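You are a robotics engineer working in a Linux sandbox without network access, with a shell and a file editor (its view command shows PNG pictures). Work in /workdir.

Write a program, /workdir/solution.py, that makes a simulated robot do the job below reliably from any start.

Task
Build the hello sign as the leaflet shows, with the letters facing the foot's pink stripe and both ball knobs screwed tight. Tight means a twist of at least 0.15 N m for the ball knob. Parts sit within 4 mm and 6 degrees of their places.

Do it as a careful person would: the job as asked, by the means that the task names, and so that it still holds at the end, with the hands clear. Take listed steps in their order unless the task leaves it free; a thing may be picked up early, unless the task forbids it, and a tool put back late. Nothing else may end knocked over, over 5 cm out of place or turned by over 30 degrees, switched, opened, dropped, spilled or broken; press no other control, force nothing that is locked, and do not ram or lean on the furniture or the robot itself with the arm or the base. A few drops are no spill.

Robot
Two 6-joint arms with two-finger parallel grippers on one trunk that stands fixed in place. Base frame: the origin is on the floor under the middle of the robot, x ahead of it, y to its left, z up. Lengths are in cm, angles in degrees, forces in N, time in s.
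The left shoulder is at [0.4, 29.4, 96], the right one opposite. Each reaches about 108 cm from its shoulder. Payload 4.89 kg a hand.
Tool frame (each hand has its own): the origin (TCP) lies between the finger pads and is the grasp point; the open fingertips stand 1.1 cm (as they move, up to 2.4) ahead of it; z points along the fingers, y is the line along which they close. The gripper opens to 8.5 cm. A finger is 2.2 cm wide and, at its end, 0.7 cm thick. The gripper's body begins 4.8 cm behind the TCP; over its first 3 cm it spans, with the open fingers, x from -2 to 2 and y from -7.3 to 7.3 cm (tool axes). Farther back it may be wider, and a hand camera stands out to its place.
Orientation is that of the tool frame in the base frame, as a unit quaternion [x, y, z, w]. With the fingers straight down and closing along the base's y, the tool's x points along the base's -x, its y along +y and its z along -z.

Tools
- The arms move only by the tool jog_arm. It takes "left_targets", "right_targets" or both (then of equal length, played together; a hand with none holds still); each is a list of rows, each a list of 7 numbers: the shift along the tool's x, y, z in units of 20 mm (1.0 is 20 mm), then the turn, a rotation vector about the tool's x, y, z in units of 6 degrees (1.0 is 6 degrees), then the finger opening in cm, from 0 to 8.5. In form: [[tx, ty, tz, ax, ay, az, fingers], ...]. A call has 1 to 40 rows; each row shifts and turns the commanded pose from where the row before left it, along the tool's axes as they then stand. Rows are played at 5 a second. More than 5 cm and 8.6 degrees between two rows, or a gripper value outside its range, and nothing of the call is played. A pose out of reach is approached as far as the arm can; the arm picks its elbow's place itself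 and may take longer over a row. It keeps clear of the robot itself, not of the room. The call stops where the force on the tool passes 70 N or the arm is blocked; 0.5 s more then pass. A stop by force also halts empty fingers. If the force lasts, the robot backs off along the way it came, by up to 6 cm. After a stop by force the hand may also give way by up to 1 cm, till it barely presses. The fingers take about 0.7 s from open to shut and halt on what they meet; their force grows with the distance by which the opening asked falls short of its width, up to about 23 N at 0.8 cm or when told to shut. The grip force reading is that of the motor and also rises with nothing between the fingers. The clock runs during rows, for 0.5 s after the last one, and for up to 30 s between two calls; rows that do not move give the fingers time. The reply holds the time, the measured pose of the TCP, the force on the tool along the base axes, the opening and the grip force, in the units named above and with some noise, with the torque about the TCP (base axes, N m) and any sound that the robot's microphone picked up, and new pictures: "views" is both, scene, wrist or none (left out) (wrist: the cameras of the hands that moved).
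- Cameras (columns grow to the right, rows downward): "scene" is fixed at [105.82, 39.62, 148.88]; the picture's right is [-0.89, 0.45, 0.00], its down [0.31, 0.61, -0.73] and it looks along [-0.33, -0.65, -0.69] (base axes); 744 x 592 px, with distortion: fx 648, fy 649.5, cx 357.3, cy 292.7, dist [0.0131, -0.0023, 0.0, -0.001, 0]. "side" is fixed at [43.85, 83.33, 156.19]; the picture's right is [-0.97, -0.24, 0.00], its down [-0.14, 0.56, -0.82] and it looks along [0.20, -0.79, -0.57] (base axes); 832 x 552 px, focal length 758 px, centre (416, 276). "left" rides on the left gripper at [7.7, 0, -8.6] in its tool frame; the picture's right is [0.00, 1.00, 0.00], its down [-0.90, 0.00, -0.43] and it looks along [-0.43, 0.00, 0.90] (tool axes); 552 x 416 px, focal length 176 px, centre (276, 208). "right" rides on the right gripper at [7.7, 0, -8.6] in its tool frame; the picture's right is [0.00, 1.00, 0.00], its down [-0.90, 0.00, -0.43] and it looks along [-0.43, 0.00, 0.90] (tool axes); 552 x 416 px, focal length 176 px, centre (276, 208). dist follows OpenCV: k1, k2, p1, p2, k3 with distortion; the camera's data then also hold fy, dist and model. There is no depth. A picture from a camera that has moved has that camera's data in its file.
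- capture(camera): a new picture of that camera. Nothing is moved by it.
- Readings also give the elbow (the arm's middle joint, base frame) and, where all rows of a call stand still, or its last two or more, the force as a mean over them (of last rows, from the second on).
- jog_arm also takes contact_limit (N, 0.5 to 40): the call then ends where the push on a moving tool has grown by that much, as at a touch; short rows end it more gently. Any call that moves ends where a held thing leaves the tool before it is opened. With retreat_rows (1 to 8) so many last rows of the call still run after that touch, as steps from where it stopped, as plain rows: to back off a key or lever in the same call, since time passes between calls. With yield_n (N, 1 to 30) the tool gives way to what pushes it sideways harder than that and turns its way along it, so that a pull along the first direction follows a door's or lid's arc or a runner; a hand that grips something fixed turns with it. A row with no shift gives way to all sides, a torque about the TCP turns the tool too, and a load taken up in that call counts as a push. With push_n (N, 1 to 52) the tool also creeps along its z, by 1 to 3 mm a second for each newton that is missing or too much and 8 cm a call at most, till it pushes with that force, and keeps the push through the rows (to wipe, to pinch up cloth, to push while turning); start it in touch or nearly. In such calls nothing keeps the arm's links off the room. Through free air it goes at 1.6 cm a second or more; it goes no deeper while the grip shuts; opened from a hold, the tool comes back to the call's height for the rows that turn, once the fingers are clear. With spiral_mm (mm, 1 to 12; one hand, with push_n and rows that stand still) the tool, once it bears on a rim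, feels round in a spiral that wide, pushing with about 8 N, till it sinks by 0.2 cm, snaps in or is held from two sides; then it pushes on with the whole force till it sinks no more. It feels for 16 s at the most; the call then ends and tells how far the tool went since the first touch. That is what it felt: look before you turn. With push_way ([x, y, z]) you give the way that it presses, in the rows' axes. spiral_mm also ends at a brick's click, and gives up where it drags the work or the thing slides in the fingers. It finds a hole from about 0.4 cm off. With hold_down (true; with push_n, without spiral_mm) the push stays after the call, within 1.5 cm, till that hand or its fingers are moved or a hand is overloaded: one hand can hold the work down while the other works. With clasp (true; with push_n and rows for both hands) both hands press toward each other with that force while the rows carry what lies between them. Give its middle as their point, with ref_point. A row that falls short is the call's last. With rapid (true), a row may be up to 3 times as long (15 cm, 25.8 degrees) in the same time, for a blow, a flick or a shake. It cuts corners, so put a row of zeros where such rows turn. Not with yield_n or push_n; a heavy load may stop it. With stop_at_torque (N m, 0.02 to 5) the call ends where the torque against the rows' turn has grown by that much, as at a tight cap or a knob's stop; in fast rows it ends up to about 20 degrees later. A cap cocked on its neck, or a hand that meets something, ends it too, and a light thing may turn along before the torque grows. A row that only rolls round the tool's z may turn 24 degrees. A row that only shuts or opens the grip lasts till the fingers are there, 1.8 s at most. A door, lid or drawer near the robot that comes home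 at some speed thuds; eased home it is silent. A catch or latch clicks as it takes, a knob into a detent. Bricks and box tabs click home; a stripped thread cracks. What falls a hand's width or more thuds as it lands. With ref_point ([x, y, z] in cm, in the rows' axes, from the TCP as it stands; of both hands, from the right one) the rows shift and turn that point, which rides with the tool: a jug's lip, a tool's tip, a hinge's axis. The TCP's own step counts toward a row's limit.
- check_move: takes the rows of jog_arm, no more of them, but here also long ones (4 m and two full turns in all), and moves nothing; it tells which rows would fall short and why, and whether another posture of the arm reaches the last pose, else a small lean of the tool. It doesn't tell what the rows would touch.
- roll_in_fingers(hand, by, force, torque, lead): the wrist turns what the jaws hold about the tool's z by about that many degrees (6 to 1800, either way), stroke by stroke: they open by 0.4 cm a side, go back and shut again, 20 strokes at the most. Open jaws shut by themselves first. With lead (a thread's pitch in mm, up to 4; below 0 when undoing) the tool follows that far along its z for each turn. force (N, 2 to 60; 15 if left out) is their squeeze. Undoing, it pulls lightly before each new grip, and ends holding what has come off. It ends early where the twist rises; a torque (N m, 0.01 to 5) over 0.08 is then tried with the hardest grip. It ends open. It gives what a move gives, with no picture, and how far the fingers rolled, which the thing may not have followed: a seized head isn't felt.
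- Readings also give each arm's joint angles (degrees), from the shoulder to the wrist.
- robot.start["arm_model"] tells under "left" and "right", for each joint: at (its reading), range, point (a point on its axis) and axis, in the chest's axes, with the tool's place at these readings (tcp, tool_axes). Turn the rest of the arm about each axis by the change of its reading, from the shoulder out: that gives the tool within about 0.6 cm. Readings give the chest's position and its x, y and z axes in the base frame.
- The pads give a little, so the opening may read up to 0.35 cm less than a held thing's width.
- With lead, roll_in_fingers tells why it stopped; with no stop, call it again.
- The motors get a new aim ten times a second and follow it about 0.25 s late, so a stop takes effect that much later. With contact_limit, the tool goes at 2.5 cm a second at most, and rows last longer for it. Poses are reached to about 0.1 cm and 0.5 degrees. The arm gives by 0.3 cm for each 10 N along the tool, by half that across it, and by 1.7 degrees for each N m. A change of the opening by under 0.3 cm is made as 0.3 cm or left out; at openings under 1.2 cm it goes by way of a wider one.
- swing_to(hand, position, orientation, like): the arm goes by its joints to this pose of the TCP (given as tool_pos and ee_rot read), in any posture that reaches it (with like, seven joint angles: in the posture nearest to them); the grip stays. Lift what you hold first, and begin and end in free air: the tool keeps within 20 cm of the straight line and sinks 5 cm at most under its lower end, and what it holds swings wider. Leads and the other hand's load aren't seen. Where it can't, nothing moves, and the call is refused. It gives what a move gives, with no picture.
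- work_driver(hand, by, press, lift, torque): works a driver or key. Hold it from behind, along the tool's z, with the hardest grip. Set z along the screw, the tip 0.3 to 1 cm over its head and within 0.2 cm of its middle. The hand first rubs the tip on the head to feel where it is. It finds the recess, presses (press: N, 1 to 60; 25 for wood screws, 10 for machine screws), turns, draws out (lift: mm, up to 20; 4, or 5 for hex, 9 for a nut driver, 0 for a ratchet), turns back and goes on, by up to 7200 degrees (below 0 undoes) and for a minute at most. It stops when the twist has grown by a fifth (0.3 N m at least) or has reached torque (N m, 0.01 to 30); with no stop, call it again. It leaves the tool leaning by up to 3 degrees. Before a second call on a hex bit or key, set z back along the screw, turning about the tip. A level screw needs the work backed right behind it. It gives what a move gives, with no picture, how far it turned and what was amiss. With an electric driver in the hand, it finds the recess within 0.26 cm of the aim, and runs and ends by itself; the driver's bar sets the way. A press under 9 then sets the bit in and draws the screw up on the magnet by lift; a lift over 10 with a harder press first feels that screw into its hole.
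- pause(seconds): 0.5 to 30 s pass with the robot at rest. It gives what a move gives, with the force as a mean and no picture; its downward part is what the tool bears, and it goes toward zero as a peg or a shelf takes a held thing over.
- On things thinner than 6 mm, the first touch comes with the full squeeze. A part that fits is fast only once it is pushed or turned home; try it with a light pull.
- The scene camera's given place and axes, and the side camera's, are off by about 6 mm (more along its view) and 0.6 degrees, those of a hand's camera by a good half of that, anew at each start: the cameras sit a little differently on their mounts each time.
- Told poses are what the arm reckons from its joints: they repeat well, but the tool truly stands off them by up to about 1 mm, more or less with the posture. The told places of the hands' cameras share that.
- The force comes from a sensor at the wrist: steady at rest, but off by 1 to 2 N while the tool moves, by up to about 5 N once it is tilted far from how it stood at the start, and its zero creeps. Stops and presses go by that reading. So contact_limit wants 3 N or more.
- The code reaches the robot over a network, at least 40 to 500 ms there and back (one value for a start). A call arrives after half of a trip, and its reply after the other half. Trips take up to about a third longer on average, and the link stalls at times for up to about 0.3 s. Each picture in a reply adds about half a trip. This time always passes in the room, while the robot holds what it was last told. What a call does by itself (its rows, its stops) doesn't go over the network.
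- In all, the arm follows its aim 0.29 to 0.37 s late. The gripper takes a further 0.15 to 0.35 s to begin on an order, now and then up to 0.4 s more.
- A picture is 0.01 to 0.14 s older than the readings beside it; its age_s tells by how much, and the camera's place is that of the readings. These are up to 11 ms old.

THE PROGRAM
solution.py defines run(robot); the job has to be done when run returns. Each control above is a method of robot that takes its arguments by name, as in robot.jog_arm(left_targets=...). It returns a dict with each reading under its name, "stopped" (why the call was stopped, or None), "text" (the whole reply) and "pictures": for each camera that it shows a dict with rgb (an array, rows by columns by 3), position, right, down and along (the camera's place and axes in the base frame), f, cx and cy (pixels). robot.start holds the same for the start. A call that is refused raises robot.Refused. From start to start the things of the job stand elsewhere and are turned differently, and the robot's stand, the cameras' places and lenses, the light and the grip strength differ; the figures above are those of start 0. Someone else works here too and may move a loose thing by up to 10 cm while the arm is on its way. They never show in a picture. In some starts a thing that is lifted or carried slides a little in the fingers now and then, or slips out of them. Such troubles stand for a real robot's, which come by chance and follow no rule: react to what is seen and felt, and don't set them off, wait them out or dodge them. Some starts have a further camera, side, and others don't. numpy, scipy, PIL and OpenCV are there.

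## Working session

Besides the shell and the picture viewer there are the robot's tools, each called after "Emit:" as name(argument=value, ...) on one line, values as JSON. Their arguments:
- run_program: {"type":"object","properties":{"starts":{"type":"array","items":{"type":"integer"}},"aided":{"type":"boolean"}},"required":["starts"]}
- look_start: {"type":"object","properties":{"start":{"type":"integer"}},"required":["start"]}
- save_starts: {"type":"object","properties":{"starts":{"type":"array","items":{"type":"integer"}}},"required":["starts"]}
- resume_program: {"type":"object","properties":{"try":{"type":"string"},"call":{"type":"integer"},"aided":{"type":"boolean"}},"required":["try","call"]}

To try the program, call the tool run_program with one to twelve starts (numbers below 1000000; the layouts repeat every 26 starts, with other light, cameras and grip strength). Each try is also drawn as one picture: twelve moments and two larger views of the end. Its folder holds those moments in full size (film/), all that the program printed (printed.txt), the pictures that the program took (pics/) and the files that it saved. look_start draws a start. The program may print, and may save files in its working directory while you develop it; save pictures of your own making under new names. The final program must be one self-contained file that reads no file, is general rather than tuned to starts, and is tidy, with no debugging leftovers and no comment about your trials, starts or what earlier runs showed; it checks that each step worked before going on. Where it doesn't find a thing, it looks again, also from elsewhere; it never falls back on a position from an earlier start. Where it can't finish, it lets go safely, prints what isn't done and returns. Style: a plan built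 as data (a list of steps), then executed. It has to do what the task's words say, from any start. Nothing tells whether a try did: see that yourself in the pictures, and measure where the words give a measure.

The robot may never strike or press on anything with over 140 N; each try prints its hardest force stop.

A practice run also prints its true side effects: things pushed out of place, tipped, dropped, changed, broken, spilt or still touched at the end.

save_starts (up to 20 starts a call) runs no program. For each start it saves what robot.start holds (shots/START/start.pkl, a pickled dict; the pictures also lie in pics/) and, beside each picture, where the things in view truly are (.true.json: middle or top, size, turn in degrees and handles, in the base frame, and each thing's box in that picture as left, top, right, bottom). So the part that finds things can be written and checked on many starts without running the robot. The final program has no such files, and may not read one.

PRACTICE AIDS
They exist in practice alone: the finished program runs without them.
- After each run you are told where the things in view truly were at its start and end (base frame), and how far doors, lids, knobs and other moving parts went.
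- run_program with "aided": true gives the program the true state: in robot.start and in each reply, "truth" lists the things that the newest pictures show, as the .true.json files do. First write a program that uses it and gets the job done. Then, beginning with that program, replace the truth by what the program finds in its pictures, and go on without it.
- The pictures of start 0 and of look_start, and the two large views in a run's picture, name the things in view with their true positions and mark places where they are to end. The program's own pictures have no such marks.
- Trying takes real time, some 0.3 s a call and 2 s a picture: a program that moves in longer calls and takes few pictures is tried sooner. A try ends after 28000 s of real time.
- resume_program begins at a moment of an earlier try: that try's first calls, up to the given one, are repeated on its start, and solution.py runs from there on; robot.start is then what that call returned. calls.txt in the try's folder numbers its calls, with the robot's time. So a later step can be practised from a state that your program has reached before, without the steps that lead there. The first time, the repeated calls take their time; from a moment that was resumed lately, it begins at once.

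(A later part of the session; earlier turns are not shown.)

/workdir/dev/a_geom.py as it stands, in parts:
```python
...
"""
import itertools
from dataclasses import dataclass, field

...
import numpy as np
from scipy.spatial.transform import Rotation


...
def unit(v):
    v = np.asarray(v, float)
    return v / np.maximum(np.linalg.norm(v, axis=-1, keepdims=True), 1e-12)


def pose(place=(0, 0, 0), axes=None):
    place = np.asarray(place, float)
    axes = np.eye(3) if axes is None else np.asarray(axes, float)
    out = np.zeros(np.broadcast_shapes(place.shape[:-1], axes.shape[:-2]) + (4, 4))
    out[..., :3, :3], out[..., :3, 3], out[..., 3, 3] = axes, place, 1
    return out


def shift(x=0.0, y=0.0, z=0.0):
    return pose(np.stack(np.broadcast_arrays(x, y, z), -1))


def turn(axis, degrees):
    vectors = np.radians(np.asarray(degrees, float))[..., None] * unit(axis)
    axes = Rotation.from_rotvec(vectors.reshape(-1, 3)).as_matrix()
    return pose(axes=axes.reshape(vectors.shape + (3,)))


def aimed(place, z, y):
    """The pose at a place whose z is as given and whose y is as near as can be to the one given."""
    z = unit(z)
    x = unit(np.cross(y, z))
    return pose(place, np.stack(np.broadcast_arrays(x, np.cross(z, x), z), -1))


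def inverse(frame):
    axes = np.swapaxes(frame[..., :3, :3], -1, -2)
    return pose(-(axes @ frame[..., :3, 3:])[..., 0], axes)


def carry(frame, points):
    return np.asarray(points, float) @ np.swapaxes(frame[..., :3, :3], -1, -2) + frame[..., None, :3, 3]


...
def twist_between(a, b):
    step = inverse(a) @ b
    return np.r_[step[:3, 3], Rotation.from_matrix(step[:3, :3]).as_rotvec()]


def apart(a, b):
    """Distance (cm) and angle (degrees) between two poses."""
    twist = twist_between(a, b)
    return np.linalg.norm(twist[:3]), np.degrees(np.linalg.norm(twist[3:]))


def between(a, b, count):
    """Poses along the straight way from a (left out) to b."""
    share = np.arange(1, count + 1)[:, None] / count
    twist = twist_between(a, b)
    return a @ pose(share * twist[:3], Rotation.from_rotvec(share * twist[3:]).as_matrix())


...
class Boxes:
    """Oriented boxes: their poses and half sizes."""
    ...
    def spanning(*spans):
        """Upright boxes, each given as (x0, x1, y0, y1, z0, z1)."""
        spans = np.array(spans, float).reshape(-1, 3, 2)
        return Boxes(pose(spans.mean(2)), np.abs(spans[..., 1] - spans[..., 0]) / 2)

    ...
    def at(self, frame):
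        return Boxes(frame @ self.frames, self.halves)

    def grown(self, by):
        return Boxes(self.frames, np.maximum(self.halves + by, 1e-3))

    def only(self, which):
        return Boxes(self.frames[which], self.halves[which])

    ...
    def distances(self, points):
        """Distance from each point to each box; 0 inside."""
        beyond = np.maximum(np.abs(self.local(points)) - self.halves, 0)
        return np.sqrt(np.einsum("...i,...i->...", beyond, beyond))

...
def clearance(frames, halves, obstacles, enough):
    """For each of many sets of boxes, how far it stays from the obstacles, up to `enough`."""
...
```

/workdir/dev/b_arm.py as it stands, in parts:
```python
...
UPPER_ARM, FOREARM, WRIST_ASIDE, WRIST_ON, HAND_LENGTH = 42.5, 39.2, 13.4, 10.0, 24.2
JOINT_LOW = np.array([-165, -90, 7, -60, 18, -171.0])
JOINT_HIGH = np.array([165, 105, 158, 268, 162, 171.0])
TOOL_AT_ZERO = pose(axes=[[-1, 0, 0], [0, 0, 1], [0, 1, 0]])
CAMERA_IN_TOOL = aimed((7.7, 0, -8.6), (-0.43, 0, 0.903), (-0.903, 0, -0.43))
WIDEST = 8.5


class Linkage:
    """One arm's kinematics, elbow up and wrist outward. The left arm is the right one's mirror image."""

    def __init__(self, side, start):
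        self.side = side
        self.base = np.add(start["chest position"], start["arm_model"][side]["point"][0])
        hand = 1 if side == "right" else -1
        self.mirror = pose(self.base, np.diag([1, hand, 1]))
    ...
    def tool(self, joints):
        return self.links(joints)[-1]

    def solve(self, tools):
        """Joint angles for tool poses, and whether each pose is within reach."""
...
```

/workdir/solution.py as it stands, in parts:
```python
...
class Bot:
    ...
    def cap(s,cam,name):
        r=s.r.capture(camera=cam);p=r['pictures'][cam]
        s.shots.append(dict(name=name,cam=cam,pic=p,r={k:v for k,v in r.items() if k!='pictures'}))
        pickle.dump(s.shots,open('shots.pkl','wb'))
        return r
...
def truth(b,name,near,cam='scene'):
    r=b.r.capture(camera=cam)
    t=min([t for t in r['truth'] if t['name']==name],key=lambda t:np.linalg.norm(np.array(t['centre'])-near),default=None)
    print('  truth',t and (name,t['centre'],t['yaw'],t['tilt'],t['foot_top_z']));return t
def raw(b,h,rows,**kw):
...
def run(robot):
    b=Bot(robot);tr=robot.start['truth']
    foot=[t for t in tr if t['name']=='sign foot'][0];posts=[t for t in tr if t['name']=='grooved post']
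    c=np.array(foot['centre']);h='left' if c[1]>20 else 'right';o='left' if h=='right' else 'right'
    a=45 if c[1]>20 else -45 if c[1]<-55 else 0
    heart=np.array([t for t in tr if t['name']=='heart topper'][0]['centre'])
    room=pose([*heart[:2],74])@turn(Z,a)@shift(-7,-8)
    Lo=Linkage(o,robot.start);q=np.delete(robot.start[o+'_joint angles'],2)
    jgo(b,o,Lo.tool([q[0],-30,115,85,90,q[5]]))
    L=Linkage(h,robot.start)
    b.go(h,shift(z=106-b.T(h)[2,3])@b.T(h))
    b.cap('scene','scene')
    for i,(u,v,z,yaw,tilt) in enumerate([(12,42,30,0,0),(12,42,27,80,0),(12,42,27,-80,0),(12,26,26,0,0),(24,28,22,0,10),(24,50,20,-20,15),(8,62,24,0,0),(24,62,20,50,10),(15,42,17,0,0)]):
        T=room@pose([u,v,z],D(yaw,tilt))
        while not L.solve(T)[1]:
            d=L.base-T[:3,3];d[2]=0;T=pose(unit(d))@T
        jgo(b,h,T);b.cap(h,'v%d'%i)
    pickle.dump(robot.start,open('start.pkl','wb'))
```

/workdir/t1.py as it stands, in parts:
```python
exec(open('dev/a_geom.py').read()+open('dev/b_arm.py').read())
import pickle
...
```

```bash
cd /workdir; cat >> dev/b_arm.py <<'EOF'

    def balls(self, links):
        """The middles of the balls that stand for the arm."""
        return np.concatenate([carry(frame, balls[:, :3]) for frame, balls in zip(links[1:], ARM_BALLS)], -2)


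def fingertip(gap):
    """How far the fingertips stand ahead of the TCP at an opening."""
    return np.sqrt(5.7 ** 2 - (np.asarray(gap) / 2 - 0.55) ** 2) - 3.27


@functools.lru_cache(None)
def hand_shape(gap):
    """The hand as boxes in the tool frame; the pads come first."""
    tip, inner = float(fingertip(gap)), gap / 2
    spans = [(1.1, 0.7, 3.75, 0.0), (0.8, 1.25, 4.2, 0.7), (1.4, 3.1, 5.4, 3.8)]
    fingers = Boxes.spanning(*[(-x, x, side * inner, side * (inner + y), tip - back, tip - front)
                               for x, y, back, front in spans for side in (-1, 1)])
    ends = np.array([(0, inner + 2.5, tip - 5), (0, min(5.9 + 0.15 * gap, 6.6), -6.2 - 0.29 * gap)])
    ends = np.array([ends * (1, -1, 1), ends])
    along = ends[:, 1] - ends[:, 0]
    levers = Boxes(aimed(ends.mean(1), along, X), np.tile([0.6, 1.4, np.linalg.norm(along[0]) / 2 + 0.5], (2, 1)))
    body = Boxes.spanning((-1.95, 1.95, -inner - 1.6, inner + 1.6, -6.5, tip - 4.1), (-2, 2, -6.4, 6.4, -9.7, -6.0),
                          (-3.75, 3.75, -3.9, 3.9, -14, -7.9), (-5.6, -3, -1.8, 1.8, -12, -8),
                          (3.7, 9.9, -1.3, 1.3, -12.4, -8.1))
    return Boxes.joined([fingers, levers, body])
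EOF
python - <<'EOF'
import re
s=open('dev/b_arm.py').read()
s=s.replace("WIDEST = 8.5\n",'''WIDEST = 8.5
ARM_BALLS = [np.array(balls, float) for balls in (
    [(0, 13.8, z, 6.2) for z in (-27, -18, -9)] + [(0, 15, 0, 7.2), (0, 6, 0, 6.5), (0, 0, 0, 6.5)],
    [(0, 0.7, z, 4.7) for z in (-30, -25, -20, -15, -10, -5)] + [(0, y, 0, 4.7) for y in (-2, 3, 8)],
    [(x, 0, 0, 4.7) for x in (-12, -8, -4)],
    [(0, 0, z, 4.5) for z in (-26.3, -22, -18, -15)])]
ARM_RADII = np.concatenate(ARM_BALLS)[:, 3]
FOREARM_BALLS = slice(0, 15)
HAND_MARGINS = np.array([0.1] * 2 + [0.15] * 2 + [0.3] * 9)[:, None]
''')
s=s.replace("JOINT_LOW = np.array([-165, -90, 7, -60, 18, -171.0])","JOINT_LOW = np.array([-165, -90, 11, -60, 18, -171.0])")
open('dev/b_arm.py','w').write(s)
s=open('dev/a_geom.py').read()
s=s.replace("import itertools\n","import functools\nimport itertools\n").replace("from scipy.spatial.transform import Rotation\n","from scipy.sparse.csgraph import dijkstra\nfrom scipy.spatial.transform import Rotation\n")
open('dev/a_geom.py','w').write(s)
EOF
cat > dev/c_kit.py <<'EOF'


# ---------------------------------------------------------------- the kit

@dataclass
class Grasps:
    """Ways to hold a part: the tool's pose in the part's frame, the width held, and how little it is liked."""
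    tools: np.ndarray
    widths: np.ndarray
    costs: np.ndarray

    @staticmethod
    def joined(groups):
        return Grasps(*(np.concatenate(column) for column in zip(*((g.tools, g.widths, g.costs) for g in groups))))


def pinches(points, across, width, inward, angles, beyond, cost=0.0):
    """Grasps that close along `across`, come along `inward` turned by each angle, and pass each point by `beyond`."""
    tools, costs = [], []
    for point, angle, side in itertools.product(points, angles, (1, -1)):
        way = turn(across, angle)[:3, :3] @ inward
        depth = beyond(angle) if callable(beyond) else beyond
        tools.append(aimed(point + way * (depth - fingertip(width)), way, side * across))
        costs.append(cost(angle) if callable(cost) else cost)
    return Grasps(np.array(tools), np.full(len(tools), width), np.array(costs, float))


def down_to(floor):
    """For slanted fingers, how far they may pass a point so that their lower corner ends `floor` beyond it."""
    return lambda angle: (floor - 1.1 * abs(np.sin(np.radians(angle)))) / max(np.cos(np.radians(angle)), 0.5)


def slant_cost(per_degree, least=0.0):
    return lambda angle: least + per_degree * abs(angle)


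@dataclass(eq=False)
class Kind:
    name: str
    boxes: Boxes
    grasps: Grasps = None
    alike: np.ndarray = field(default_factory=lambda: np.eye(4)[None])
    rests: tuple = ()


SLANTS = (-60, -45, -30, -15, 0, 15, 30, 45, 60)
ANY_TURN = turn(Z, np.arange(0, 360, 15))
HALF_TURN = turn(Z, [0, 180])

FOOT = Kind("foot", Boxes.spanning((-10, 10, -4, 4, 0, 4)))
BLOCK = Kind("block", Boxes.spanning((-10.8, 10.8, -2.5, 2.5, 0, 3.2)))
HOLDER = Kind("holder", Boxes.spanning((-11, 11, -4.4, 4.4, 0, 1.0), *[
    (x - 1.0, x + 1.0, y - 0.6, y + 0.6, 1.0, 2.3) for x in np.arange(-2, 3) * 4.6 for y in (-3.8, 3.8)]))

POST = Kind(
    "post", Boxes.spanning((-1, 1, -1.2, 1.2, 0, 22.8), (-0.6, -0.1, -0.25, 0.25, 22.8, 24.7)),
    Grasps.joined(
        [pinches([(0, 0, z)], X, 2.0, side * Y, SLANTS, down_to(0.95), abs(z - 14) / 12)
         for z in (6, 10, 14, 17, 20) for side in (1, -1)]
        + [pinches([(0, 0, z)], Y, 2.4, side * X, SLANTS, down_to(0.75), abs(z - 14) / 12)
           for z in (10, 14, 19) for side in (1, -1)]
        + [pinches([(0, 0, 21.4)], Y, 2.4, -Z, (-30, -15, 0, 15, 30), 0.5)]),
    rests=(shift(z=1.2) @ turn(X, 90) @ shift(z=-12),))

TILE = Kind(
    "tile", Boxes.spanning((-2.9, 2.9, -0.8, 0.6, -1.9, 1.9), (-3.7, 3.7, -0.33, 0.33, -1.9, 1.9)),
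    Grasps.joined(
        [pinches([(0, -0.1, 0.6)], Y, 1.4, -Z, SLANTS, 0.9, slant_cost(0.03)),
         pinches([(0, -0.1, -0.6)], Y, 1.4, Z, SLANTS, 0.9, 1.0),
         pinches([(1.0, -0.1, 0)], Y, 1.4, -X, (-45, -30, 0, 30, 45), 0.9, 1.0),
         pinches([(-1.0, -0.1, 0)], Y, 1.4, X, (-45, -30, 0, 30, 45), 0.9, 1.0),
         pinches([(0, 0, 0)], X, 7.4, Y, SLANTS, down_to(0.45), 1.5),
         pinches([(0, 0, 0)], X, 7.4, -Y, SLANTS, down_to(0.45), 1.5),
         pinches([(0, 0, 0)], X, 7.4, -Z, (-15, 0, 15), 0.3, 1.5),
         pinches([(0, 0, 0)], Z, 3.8, Y, (-45, -30, 0, 30, 45), down_to(0.45), 1.0),
         pinches([(0, 0, 0)], Z, 3.8, -Y, (-45, -30, 0, 30, 45), down_to(0.45), 1.0)]),
    rests=(shift(z=1.9), shift(z=0.6) @ turn(X, -90)))

RAIL = Kind(
    "rail", Boxes.spanning((-6, 6, -1.3, 1.3, -0.6, 0.6)),
    Grasps.joined([pinches([(x, 0, 0)], Y, 2.6, -Z, SLANTS[1:-1], down_to(0.4), slant_cost(0.02, abs(x) / 3))
                   for x in (-4.5, -2.5, 0, 2.5, 4.5)]),
    alike=HALF_TURN, rests=(shift(z=0.6),))

KNOB = Kind(
    "knob", Boxes.spanning((-1.25, 1.25, -1.25, 1.25, -1.25, 1.25), (-0.8, 0.8, -0.8, 0.8, -1.9, 0)),
    pinches([(0, 0, 0)], Y, 2.7, -Z, np.arange(-75, 76, 12.5), 0.6),
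    alike=ANY_TURN, rests=(shift(z=1.9),))

HEART = Kind(
    "heart", Boxes.spanning((-1.8, 1.8, -0.7, 0.7, 1.1, 4.5), (-0.6, 0.6, -0.5, 0.5, 0, 1.1)),
    Grasps.joined([pinches([(0, 0, 3.2)], Y, 1.4, -Z, SLANTS, 0.7, slant_cost(0.02)),
                   pinches([(0, 0, 3.4)], X, 3.6, -Z, SLANTS, 0.7, 1.0)]),
    alike=HALF_TURN)


def tulip(length):
    head = length - 1.2
    return Kind(
        "tulip", Boxes.spanning((-1.2, 1.2, -1.2, 1.2, head - 1.2, length), (-0.3, 0.3, -0.3, 0.3, 0, head)),
        Grasps.joined([pinches([(0, 0, head - 3.9)], Y, 0.6, -Z, (-75, -60, -45, 45, 60, 75), 0.8),
                       pinches([(0, 0, head)], Y, 2.4, -Z, SLANTS, 0.8, 1.5)]),
        alike=ANY_TURN)
EOF
cat > dev/d_plan.py <<'EOF'


# ---------------------------------------------------------------- planning

PLAY = 1.2          # the fingers open this much wider than what they take
RUN_IN = 4.5        # length of the straight way in to a grasp and out of it
ROOMY = 1.5         # clearance that is kept in free travel
REGRASP = 6.0       # cost of setting a part down and taking it anew


@dataclass
class Stance:
    """A pose in which a part stands by itself, and how far it has to rise to come free."""
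    pose: np.ndarray
    rise: float = 1.0
    cost: float = 0.0


class Planner:
    def __init__(self, linkage):
        self.linkage = linkage
        self.random = np.random.default_rng(1)

    def slack(self, joints, gap, obstacles, load=None, enough=ROOMY):
        """How much room each posture leaves round the arm, the hand and what it holds, up to `enough`."""
        links = self.linkage.links(joints)
        tools, balls = links[-1], self.linkage.balls(links)
        hand = hand_shape(round(float(gap), 1)).grown(HAND_MARGINS)
        boxes = hand if load is None else Boxes.joined([hand, load])
        room = clearance(tools[:, None] @ boxes.frames, boxes.halves, obstacles, enough)
        room = np.minimum(room, (obstacles.distances(balls).min(-1) - ARM_RADII).min(-1) - 0.5)
        own = boxes.distances(carry(inverse(tools), balls[:, FOREARM_BALLS])).min(-1)
        return np.minimum(room, (own - ARM_RADII[FOREARM_BALLS]).min(-1) - 1.5)

    def strain(self, joints):
        """How awkward postures are: stretched out, or near a wrist's limit."""
        return (np.maximum(30 - joints[..., 2], 0) / 15 + np.maximum(np.abs(joints[..., 4] - 90) - 45, 0) / 25
                + np.maximum(np.abs(joints[..., 5]) - 150, 0) / 20)

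    def rate(self, tools, widths, openings, rise, obstacles):
        """The cost of having the hand at each pose: it comes in open, shuts and rises. Infinite where it cannot."""
        stops = np.array([tools, tools @ shift(z=-RUN_IN / 2), tools @ shift(z=-RUN_IN), shift(z=rise) @ tools])
        joints, reached = self.linkage.solve(stops)
        fine = reached.all(0) & (np.abs(joints - joints[0]).max((0, 2)) < 70)
        room = np.where(fine, ROOMY, -1.0)
        for stop, gaps in ((0, openings), (2, openings), (1, openings), (0, widths), (3, widths)):
            for gap in np.unique(gaps[room > 0]):
                some = np.flatnonzero((gaps == gap) & (room > 0))
                room[some] = np.minimum(room[some], self.slack(joints[stop, some], gap, obstacles, enough=1.0))
        slant = np.degrees(np.arccos(np.clip(-tools[:, 2, 2], -1, 1)))
        cost = self.strain(joints[0]) + (slant / 55) ** 2 + 1.5 * (1 - room) ** 2
        return np.where(room > 0, cost, np.inf)

    def path(self, start, goal, gap, obstacles, load=None):
        """Postures that lead from one to another clear of everything, or None."""
        ends = np.array([start, goal])
        spare = np.minimum(self.slack(ends, gap, obstacles, load), ROOMY) - 0.1
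        places = self.linkage.tool(ends)[:, :3, 3]

        def free(joints):
            away = np.linalg.norm(self.linkage.tool(joints)[:, None, :3, 3] - places, axis=-1)
            return self.slack(joints, gap, obstacles, load) >= np.minimum((spare + 0.2 * away).min(1), ROOMY - 0.1)

        def open_between(a, b):
            count = int(np.abs((b - a) * JOINT_SWEEP).sum() / 1.5) + 2
            way = np.linspace(a, b, count)
            return free(way[::6]).all() and free(way).all()

        if open_between(start, goal):
            return ends
        nodes, shut = ends, set()
        for spread in (6, 12, 20, 30):
            fresh = self.detours(ends, spread)
            nodes = np.vstack([nodes, fresh[free(fresh)]])
            lengths = np.linalg.norm((nodes[:, None] - nodes) * JOINT_SWEEP, axis=-1) + 3
            for a, b in shut | {(0, 1)}:
                lengths[a, b] = lengths[b, a] = 0
            known = set()
            for _ in range(60):
                previous = dijkstra(lengths, indices=1, return_predecessors=True)[1]
                if previous[0] < 0:
                    break
                chain = [0]
                while chain[-1] != 1:
                    chain.append(previous[chain[-1]])
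                for a, b in zip(chain, chain[1:]):
                    if (a, b) not in known and not open_between(nodes[a], nodes[b]):
                        shut.add((a, b))
                        lengths[a, b] = lengths[b, a] = 0
                        break
                    known.add((a, b))
                else:
                    return nodes[chain]
        return None

    def detours(self, ends, spread, count=40):
        """Random postures above the way between two others."""
        share = np.clip(self.random.uniform(-0.6, 1.6, (count, 1)), 0, 1)
        tools = self.linkage.tool(ends[0] + share * (ends[1] - ends[0]))
        home = unit((self.linkage.base - tools[:, :3, 3]) * (1, 1, 0))
        step = spread * (self.random.uniform(0, 1.3, (count, 1)) * Z + self.random.uniform(0, 0.8, (count, 1)) * home
                         + self.random.normal(0, 0.25, (count, 3)))
        sway = Rotation.from_rotvec(self.random.normal(0, spread / 90, (count, 3))).as_matrix()
        joints, reached = self.linkage.solve(pose(step) @ tools @ pose(axes=sway))
        return joints[reached]
EOF
python - <<'EOF'
s=open('dev/b_arm.py').read()
s=s.replace("TOOL_AT_ZERO = ","JOINT_SWEEP = np.radians([85, 85, 55, 30, 27, 12])\nTOOL_AT_ZERO = ",1)
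open('dev/b_arm.py','w').write(s)
EOF
```

```text
(no output)
```

```bash
cd /workdir; cat >> dev/d_plan.py <<'EOF'

    def prices(self, kind, stances, obstacles, wanted=None, leaning=False):
        """For each stance and grasp, the least cost over the part's like poses, and the pose that has it."""
        grasps = kind.grasps
        likes, extra = kind.alike, np.zeros(len(kind.alike))
        poses = np.array([stance.pose for stance in stances])[:, None] @ likes
        if leaning:
            poses, extra = leant(kind, stances[0].pose)
        tools = poses[:, :, None] @ grasps.tools
        worth = tools[..., 2, 2] < 0.1
        if wanted is not None:
            worth &= wanted
        stance, like, grasp = np.nonzero(worth)
        rises = np.array([s.rise for s in stances])[stance]
        openings = np.minimum(grasps.widths[grasp] + PLAY + extra[like], WIDEST)
        table = np.full(worth.shape, np.inf)
        table[worth] = (self.rate(tools[worth], grasps.widths[grasp], openings, rises, obstacles)
                        + 3 * extra[like] + np.array([s.cost for s in stances])[stance])
        best = table.argmin(1)
        return table.min(1), np.take_along_axis(poses, best[..., None, None], 1), extra[best]

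    def moves(self, kind, start, goals, stopovers, now, then=None):
        """Next moves that lead a part to one of its goals, the best first.

        `stopovers` gives the stances where it may be set down on the way. The last move is made among the
        obstacles `then`, all before it among those of `now`.
        """
        grasps = kind.grasps
        placing, place_poses, _ = self.prices(kind, goals, then or now)
        placing = placing + grasps.costs
        finish = placing.min(0)
        if not np.isfinite(finish).any():
            return []
        taking, take_poses, _ = self.prices(kind, [start], then or now, np.isfinite(finish))
        moves = [Move(taking[0, g] + finish[g], g, take_poses[0, g], 0.0, goals[k], place_poses[k, g], True)
                 for g, k in enumerate(placing.argmin(0)) if np.isfinite(taking[0, g] + finish[g])]
        if min((move.cost for move in moves), default=np.inf) > REGRASP:
            moves += self.moves_by_way_of(kind, start, stopovers(), finish, now, then)
        return sorted(moves, key=lambda move: move.cost)

    def moves_by_way_of(self, kind, start, stances, finish, now, then):
        if not stances:
            return []
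        taking, take_poses, wider = (column[0] for column in self.prices(kind, [start], now, leaning=True))
        if not np.isfinite(taking).any():
            return []
        carrying = 0.3 * kind.grasps.costs
        setting, set_poses, _ = self.prices(kind, stances, now, np.isfinite(taking) | np.isfinite(finish))
        last = setting if then is None else self.prices(kind, stances, then, np.isfinite(finish))[0]
        onward = (last + finish).min(1)
        if not np.isfinite(taking + setting + onward[:, None]).any():
            setting, set_poses, _ = self.prices(kind, stances, now)
            for _ in range(2):
                via = (setting + carrying + REGRASP + onward[:, None]).min(0)
                onward = np.minimum(onward, (setting + via).min(1))
        total = taking + carrying + setting + REGRASP + onward[:, None]
        return [Move(total[k, g], g, take_poses[g], wider[g], stances[k], set_poses[k, g], False)
                for k, g in zip(*np.unravel_index(np.argsort(total, axis=None)[:40], total.shape))
                if np.isfinite(total[k, g])]


@dataclass
class Move:
    """Taking a part with one grasp and setting it somewhere."""
    cost: float
    grasp: int
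    source: np.ndarray
    wider: float
    stance: Stance
    target: np.ndarray
    last: bool


def leant(kind, lying):
    """Poses that a part takes on when leaning fingers shut on it, and how much wider they have to open for that."""
    poses, wider = list(lying @ kind.alike), [0.0] * len(kind.alike)
    if kind is POST and abs(lying[2, 2]) < 0.5:
        for angle in (-24, -16, -8, 8, 16, 24):
            rolled = lying @ turn(Z, angle)
            upward = max((side * rolled[:3, axis] for axis in (0, 1) for side in (1, -1)), key=lambda way: way[2])
            poses.append(pose(upward * abs(angle) / 26) @ rolled)
            wider.append(round(abs(angle) / 50, 1))
    return np.array(poses)[None], np.array(wider)
EOF
cat > dev/e_arm.py <<'EOF'


# ---------------------------------------------------------------- driving an arm

class Trouble(Exception):
    """Something did not go as it should have."""


class Arm:
    """One arm of the robot. Every move is reckoned from the pose that was last read."""

    def __init__(self, robot, side):
        self.robot, self.side = robot, side
        self.linkage = Linkage(side, robot.start)
        self.reading = robot.start
        self.opening = min(self.gap, WIDEST)

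    def read(self, name):
        return self.reading[f"{self.side}_{name}"]

    @property
    def tool(self):
        return pose(self.read("tool_pos"), Rotation.from_quat(self.read("ee_rot")).as_matrix())

    @property
    def joints(self):
        return np.delete(self.read("joint angles"), 2)

    @property
    def gap(self):
        return self.read("finger_gap")

    @property
    def force(self):
        return np.array(self.reading.get(f"{self.side}_mean force", self.read("contact_force")))

    def jog(self, poses, **options):
        """Goes through the poses, and tells why it stopped early, if it did."""
        steps = [twist_between(a, b) for a, b in zip([self.tool, *poses], poses)]
        rows = [[*map(float, step[:3] / 2), *map(float, np.degrees(step[3:]) / 6), float(self.opening)]
                for step in steps]
        for first in range(0, len(rows), 40):
            self.reading = self.robot.jog_arm(**{f"{self.side}_targets": rows[first:first + 40]}, views="none", **options)
            if self.reading["stopped"]:
                break
        return self.reading["stopped"]

    def line(self, goal, stride=2.0, **options):
        distance, angle = apart(self.tool, goal)
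        return self.jog(between(self.tool, goal, int(max(distance / stride, angle / 6)) + 1), **options)

    def stay(self, rows=3, **options):
        return self.jog([self.tool] * rows, **options)

    def settle(self, goal):
        """Takes out what is left between the tool and its goal."""
        for _ in range(3):
            distance, angle = apart(self.tool, goal)
            if distance < 0.02 and angle < 0.12:
                break
            self.line(goal)

    def follow(self, postures):
        """Goes along straight ways between postures, slowing at each of them."""
        for a, b in zip(postures, postures[1:]):
            fine = self.linkage.tool(np.linspace(a, b, 201))
            pace = np.array([apart(p, q) for p, q in zip(fine, fine[1:])]) / (3.0, 6.5)
            covered = np.r_[0, np.cumsum(pace.max(1))]
            count = int(covered[-1]) + 2
            share = np.linspace(0, 1, count + 2)[1:]
            eased = 0.7 * share + 0.3 * share * share * (3 - 2 * share)
            along = np.interp(eased * covered[-1], covered, np.linspace(0, 1, 201))
            way = self.linkage.tool(a + along[:, None] * (b - a))
            stopped = self.jog(way)
            if stopped or apart(self.tool, way[-1])[0] > 1.5:
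                raise Trouble(f"the arm did not get through ({stopped})")

    def grip(self, opening):
        self.opening = opening
        self.stay()
EOF
cat > dev/x_truth.py <<'EOF'


# ---------------------------------------------------------------- dev only
import pickle, time
np.set_printoptions(precision=2,suppress=True,linewidth=170)
TULIPS={15.4:tulip(15.4),12.9:tulip(12.9),10.4:tulip(10.4)}
def from_truth(t):
    n=t['name'];c=np.array(t['centre'],float);Y_=turn(Z,t['yaw']);P=pose(c)@Y_;tilt=t['tilt']
    if n=='sign foot':return FOOT,P@shift(z=-2)
    if n=='tulip block':return BLOCK,P@shift(z=-1.6)
    if n=='tile holder':return HOLDER,P@shift(z=-1.1)
    if n=='grooved post':return POST,P@turn(X,90 if tilt>45 else 0)@shift(z=-12.35)
    if n=='letter tile':return TILE,P@turn(X,-90 if tilt>45 else 0)@shift(y=.1)
    if n=='top rail':return RAIL,P
    if n=='heart topper':return HEART,P@shift(z=-2.25)
    if n=='wooden tulip':return TULIPS[t['size'][2]],P@shift(z=-t['size'][2]/2)
    if n=='ball knob':return KNOB,P@turn(Y,-tilt)@shift(z=.27)
    return None,None
EOF
cat > dev/x7.py <<'EOF'
ROOM=pose([60.3,-62.3,74])
def fixed_boxes():
    leaf=pose([101.2,-33.5,74])@turn(Z,-4)@turn(Y,30)
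    return Boxes.joined([Boxes.spanning((0,70,0,200,-5,0),(-100,100,-22,-2,-74,120),(66,90,-10,200,0,120),(8,34,85,120,0,4),(38,60,73,110,0,25)).at(ROOM),
        Boxes.spanning((-.3,8,-21.5,21.5,0,30.5)).at(leaf),Boxes.spanning((-20,30,20,70,70,150))])
class Lab:
    def __init__(s,robot):
        s.robot=robot;s.arm=Arm(robot,'right');s.pl=Planner(s.arm.linkage);s.fixed=fixed_boxes();s.shots=[];s.held=None
        s.parts=[]
    def load(s,tr):
        for t in tr:
            k,P=from_truth(t)
            if k:s.parts.append([k,P,t])
    def of(s,name):return [p for p in s.parts if p[0].name==name]
    def obst(s,without=None):return Boxes.joined([s.fixed]+[p[0].boxes.at(p[1]) for p in s.parts if p is not without])
    def travel(s,T,without=None,load=None):
        q,ok=s.arm.linkage.solve(T);assert ok
        t=time.time();path=s.pl.path(s.arm.joints,q,max(s.arm.gap,0),s.obst(without),load)
        assert path is not None
        s.arm.follow(path);s.arm.settle(T)
    def cap(s,name,cam='right'):
        r=s.robot.capture(camera=cam);s.shots.append(dict(name=name,cam=cam,pic=r['pictures'][cam],r=dict(s.arm.reading,pictures=None,truth=r.get('truth'))));pickle.dump(s.shots,open('shots.pkl','wb'));return r
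    def tell(s,tag,name,near):
        out=[t for c in ('scene','side') for t in s.robot.capture(camera=c)['truth'] if t['name']==name]
        t=min(out,key=lambda t:np.linalg.norm(np.array(t['centre'])-near),default=None)
        print('   ',tag,t and (t['centre'],t['yaw'],t['tilt'],t['foot_top_z']));return t
    def spots(s,p):
        k=p[0];ob=s.obst(p);ob=ob.only(slice(1,None))
        xy=np.array([(x,y,0) for x in np.arange(5,36,3.) for y in np.arange(15,80,3.)]);P=carry(ROOM,xy)
        d=ob.distances(P+Z*2).min(1);d=np.minimum(d,7)-np.maximum(np.linalg.norm((P-s.arm.linkage.base)[:,:2],axis=1)-82,0)*.5
        out=[]
        for i in np.argsort(-d)[:6]:
            for r in k.rests:
                for a in ([0] if k is KNOB else range(0,360,30)):
                    T=pose(P[i])@turn(Z,a)@r;b=k.boxes.at(T)
                    if clearance(b.frames[None],b.halves,ob,2)[0]>1.2:out.append(Stance(T))
        return out
    def say(s,tag):
        a=s.arm;print(tag,a.tool[:3,3],'F',a.force,'gap',a.gap,'t',a.reading['t'],a.reading['stopped'])
    def take(s,p,m,rise):
        k=p[0];G=k.grasps.tools[m.grasp];w=k.grasps.widths[m.grasp];T=m.source@G;a=s.arm
        a.grip(min(w+PLAY+m.wider,8.5));s.travel(T@shift(z=-RUN_IN));s.cap('pre')
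        a.line(T,contact_limit=8);a.settle(T);a.grip(0);s.say('took '+k.name)
        a.line(shift(z=rise)@T);return G
    def move(s,p,goals,rise0=1.,extra=[]):
        while True:
            t=time.time();ms=s.pl.moves(p[0],Stance(p[1],rise0),goals,lambda:extra+s.spots(p),s.obst(p));m=ms[0]
            print(p[0].name,'moves',len(ms),'cost',m.cost,'last',m.last,'plan s',time.time()-t,'tool z',(m.source@p[0].grasps.tools[m.grasp])[:3,2],(m.target@p[0].grasps.tools[m.grasp])[:3,2])
            G=s.take(p,m,rise0);T=m.target@G;a=s.arm
            s.travel(shift(z=m.stance.rise)@T,p,p[0].boxes.at(inverse(G)));s.cap('above')
            if m.last:p[1]=m.target;return T,p[0].grasps.widths[m.grasp]
            s.lower(T,p[0].grasps.widths[m.grasp]);p[1]=m.target;rise0=m.stance.rise
    def lower(s,T,w,limit=4,release=True):
        a=s.arm;a.line(shift(z=-.15)@T,.5,contact_limit=limit);s.say('lowered, short by %.2f'%(a.tool[2,3]-T[2,3]))
        if release:s.release(w)
    def release(s,w):
        a=s.arm;a.grip(min(w+PLAY,8.5));a.line(a.tool@shift(z=-RUN_IN))
def all_truth(robot):
    out={}
    for c in ('scene','side'):
        for t in robot.capture(camera=c)['truth']:out[(t['name'],tuple(t['centre']))]=t
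    return list(out.values())
def run(robot):
    s=Lab(robot);left=Arm(robot,'left');q=left.joints;left.follow([q,np.array([q[0],-30,115,85,90,q[5]])]);q=left.joints;left.follow([q,np.array([0,-30,115,85,90,q[5]])])
    s.load(robot.start['truth']);F=s.of('foot')[0][1]
    seats=[F@shift(-4,0,.6),F@shift(4,0,.6)@turn(Z,180)]
    free=[0,1]
    for p in s.of('post'):
        T,w=s.move(p,[Stance(seats[i],4.2) for i in free],extra=[Stance(seats[i]@turn(Z,a),4.2,1.) for i in free for a in (0,180)])
        s.lower(T,w);free=[i for i in free if apart(seats[i],p[1])[0]>1];s.tell('post','grooved post',p[1][:3,3]+12*Z)
    for i,p in enumerate(s.of('tile')[:5]):
        zs=4+1.9+3.8*i;zr=max(zs,18.5 if i<1 else 16)
        T,w=s.move(p,[Stance(F@shift(z=zr),26-zr)])
        s.lower(T,w);p[1]=F@shift(z=zs);s.tell('tile','letter tile',p[1][:3,3]);s.cap('after')
        print(s.arm.reading['text'][-300:])
EOF
cat > mk.sh <<'EOF'
#!/bin/bash
cd /workdir/dev; cat "$@" > ../solution.py
EOF
chmod +x mk.sh; ./mk.sh a_geom.py b_arm.py c_kit.py d_plan.py e_arm.py x_truth.py x7.py
python - <<'EOF'
exec(open('/workdir/solution.py').read())
for k in (POST,TILE,RAIL,KNOB,HEART,TULIPS[15.4]):
    bad=[]
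    for i,(T,w) in enumerate(zip(k.grasps.tools,k.grasps.widths)):
        h=hand_shape(round(w+.2,1)).at(T)
        c=clearance(h.frames[None],h.halves,k.boxes,1)[0]
        if c<0.03:bad.append((i,round(c,2)))
    print(k.name,len(k.grasps.widths),bad)
s=pickle.load(open('/workdir/shots/0/start.pkl','rb'))
import json
class R: start=s
lab=Lab(R);lab.load(json.load(open('/workdir/shots/0/pics/000_scene.true.json'))['things'])
F=lab.of('foot')[0][1];seats=[F@shift(-4,0,.6),F@shift(4,0,.6)@turn(Z,180)]
for p in lab.of('post'):
    t=time.time();ms=lab.pl.moves(POST,Stance(p[1]),[Stance(x,4.2) for x in seats],lambda:[Stance(x@turn(Z,a),4.2,1.) for x in seats for a in (0,180)]+lab.spots(p),lab.obst(p));print(time.time()-t,[(round(m.cost,1),m.last,m.grasp) for m in ms[:6]])
for p in lab.of('tile'):
    t=time.time();ms=lab.pl.moves(TILE,Stance(p[1]),[Stance(F@shift(z=18),8)],lambda:lab.spots(p),lab.obst(p));print(time.time()-t,[(round(m.cost,1),m.last,m.grasp) for m in ms[:6]])
EOF
```

```text
post 298 [(0, np.float64(-2.3)), (1, np.float64(-0.84)), (2, np.float64(-0.94)), (16, np.float64(-0.83)), (17, np.float64(-0.83)), (18, np.float64(-0.83)), (19, np.float64(-0.83)), (33, np.float64(-0.94)), (34, np.float64(-0.84)), (35, np.float64(-2.3)), (36, np.float64(-1.2)), (37, np.float64(-0.84)), (38, np.float64(0.01)), (52, np.float64(-0.83)), (53, np.float64(-0.83)), (54, np.float64(-0.83)), (55, np.float64(-0.83)), (69, np.float64(0.01)), (70, np.float64(-0.84)), (71, np.float64(-1.2)), (72, np.float64(-0.83)), (73, np.float64(-0.83)), (87, np.float64(-0.48)), (88, np.float64(-0.84)), (89, np.float64(-2.21)), (90, np.float64(-2.21)), (91, np.float64(-0.84)), (92, np.float64(-0.48)), (106, np.float64(-0.83)), (107, np.float64(-0.83)), (108, np.float64(-0.83)), (109, np.float64(-0.83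)), (123, np.float64(-0.94)), (124, np.float64(-0.84)), (125, np.float64(-2.3)), (126, np.float64(-2.3)), (127, np.float64(-0.84)), (128, np.float64(-0.94)), (142, np.float64(-0.83)), (143, np.float64(-0.83)), (159, np.float64(-0.94)), (160, np.float64(-0.84)), (161, np.float64(-2.3)), (162, np.float64(-2.3)), (163, np.float64(-0.84)), (164, np.float64(-0.94)), (180, np.float64(-0.43)), (181, np.float64(-0.43)), (195, np.float64(-0.15)), (196, np.float64(-0.45)), (197, np.float64(-1.55)), (198, np.float64(-1.55)), (199, np.float64(-0.45)), (214, np.float64(-0.43)), (215, np.float64(-0.43)), (216, np.float64(-1.73)), (217, np.float64(-0.45)), (218, np.float64(-0.07)), (232, np.float64(-0.43)), (233, np.float64(-0.43)), (234, np.float64(-0.43)), (235, np.float64(-0.43)), (249, np.float64(-0.07)), (250, np.float64(-0.45)), (251, np.float64(-1.73)), (252, np.float64(-2.5)), (253, np.float64(-0.45)), (254, np.float64(-0.55)), (268, np.float64(-0.03)), (269, np.float64(-0.03)), (285, np.float64(-0.55)), (286, np.float64(-0.45)), (287, np.float64(-2.5))]
tile 118 [(0, np.float64(-0.65)), (1, np.float64(-0.65)), (2, np.float64(-0.33)), (3, np.float64(-0.33)), (14, np.float64(-0.33)), (15, np.float64(-0.33)), (16, np.float64(-0.65)), (17, np.float64(-0.65)), (18, np.float64(-0.65)), (19, np.float64(-0.65)), (20, np.float64(-0.33)), (21, np.float64(-0.33)), (32, np.float64(-0.33)), (33, np.float64(-0.33)), (34, np.float64(-0.65)), (35, np.float64(-0.65)), (36, np.float64(-0.05)), (37, np.float64(-0.05)), (38, np.float64(-0.08)), (39, np.float64(-0.08)), (42, np.float64(-0.08)), (43, np.float64(-0.08)), (44, np.float64(-0.05)), (45, np.float64(-0.05)), (46, np.float64(-0.05)), (47, np.float64(-0.05)), (48, np.float64(-0.08)), (49, np.float64(-0.08)), (52, np.float64(-0.08)), (53, np.float64(-0.08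)), (54, np.float64(-0.05)), (55, np.float64(-0.05))]
rail 70 []
knob 26 []
heart 36 []
tulip 30 [(4, np.float64(-0.25)), (5, np.float64(-0.25)), (6, np.float64(-0.25)), (7, np.float64(-0.25))]
0.0563206672668457 []
0.0260159969329834 [(np.float64(4.9), True, 29)]
0.015492677688598633 [(np.float64(0.0), True, 8), (np.float64(0.6), True, 6), (np.float64(1.6), True, 94), (np.float64(1.8), True, 92), (np.float64(1.8), True, 96), (np.float64(2.1), True, 90)]
0.011966466903686523 [(np.float64(0.0), True, 8), (np.float64(1.7), True, 96), (np.float64(2.2), True, 56), (np.float64(2.6), True, 97), (np.float64(3.2), True, 57), (np.float64(3.2), True, 58)]
0.009917497634887695 [(np.float64(1.8), True, 92), (np.float64(2.1), True, 90), (np.float64(2.5), True, 93), (np.float64(2.7), True, 91), (np.float64(3.8), True, 88)]
0.011665582656860352 [(np.float64(0.0), True, 8), (np.float64(0.6), True, 6), (np.float64(1.5), True, 4), (np.float64(1.5), True, 95), (np.float64(2.0), True, 93), (np.float64(2.0), True, 97)]
0.011420488357543945 [(np.float64(0.0), True, 8), (np.float64(1.5), True, 94), (np.float64(1.5), True, 95), (np.float64(1.6), True, 92), (np.float64(1.6), True, 93), (np.float64(2.1), True, 90)]
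```

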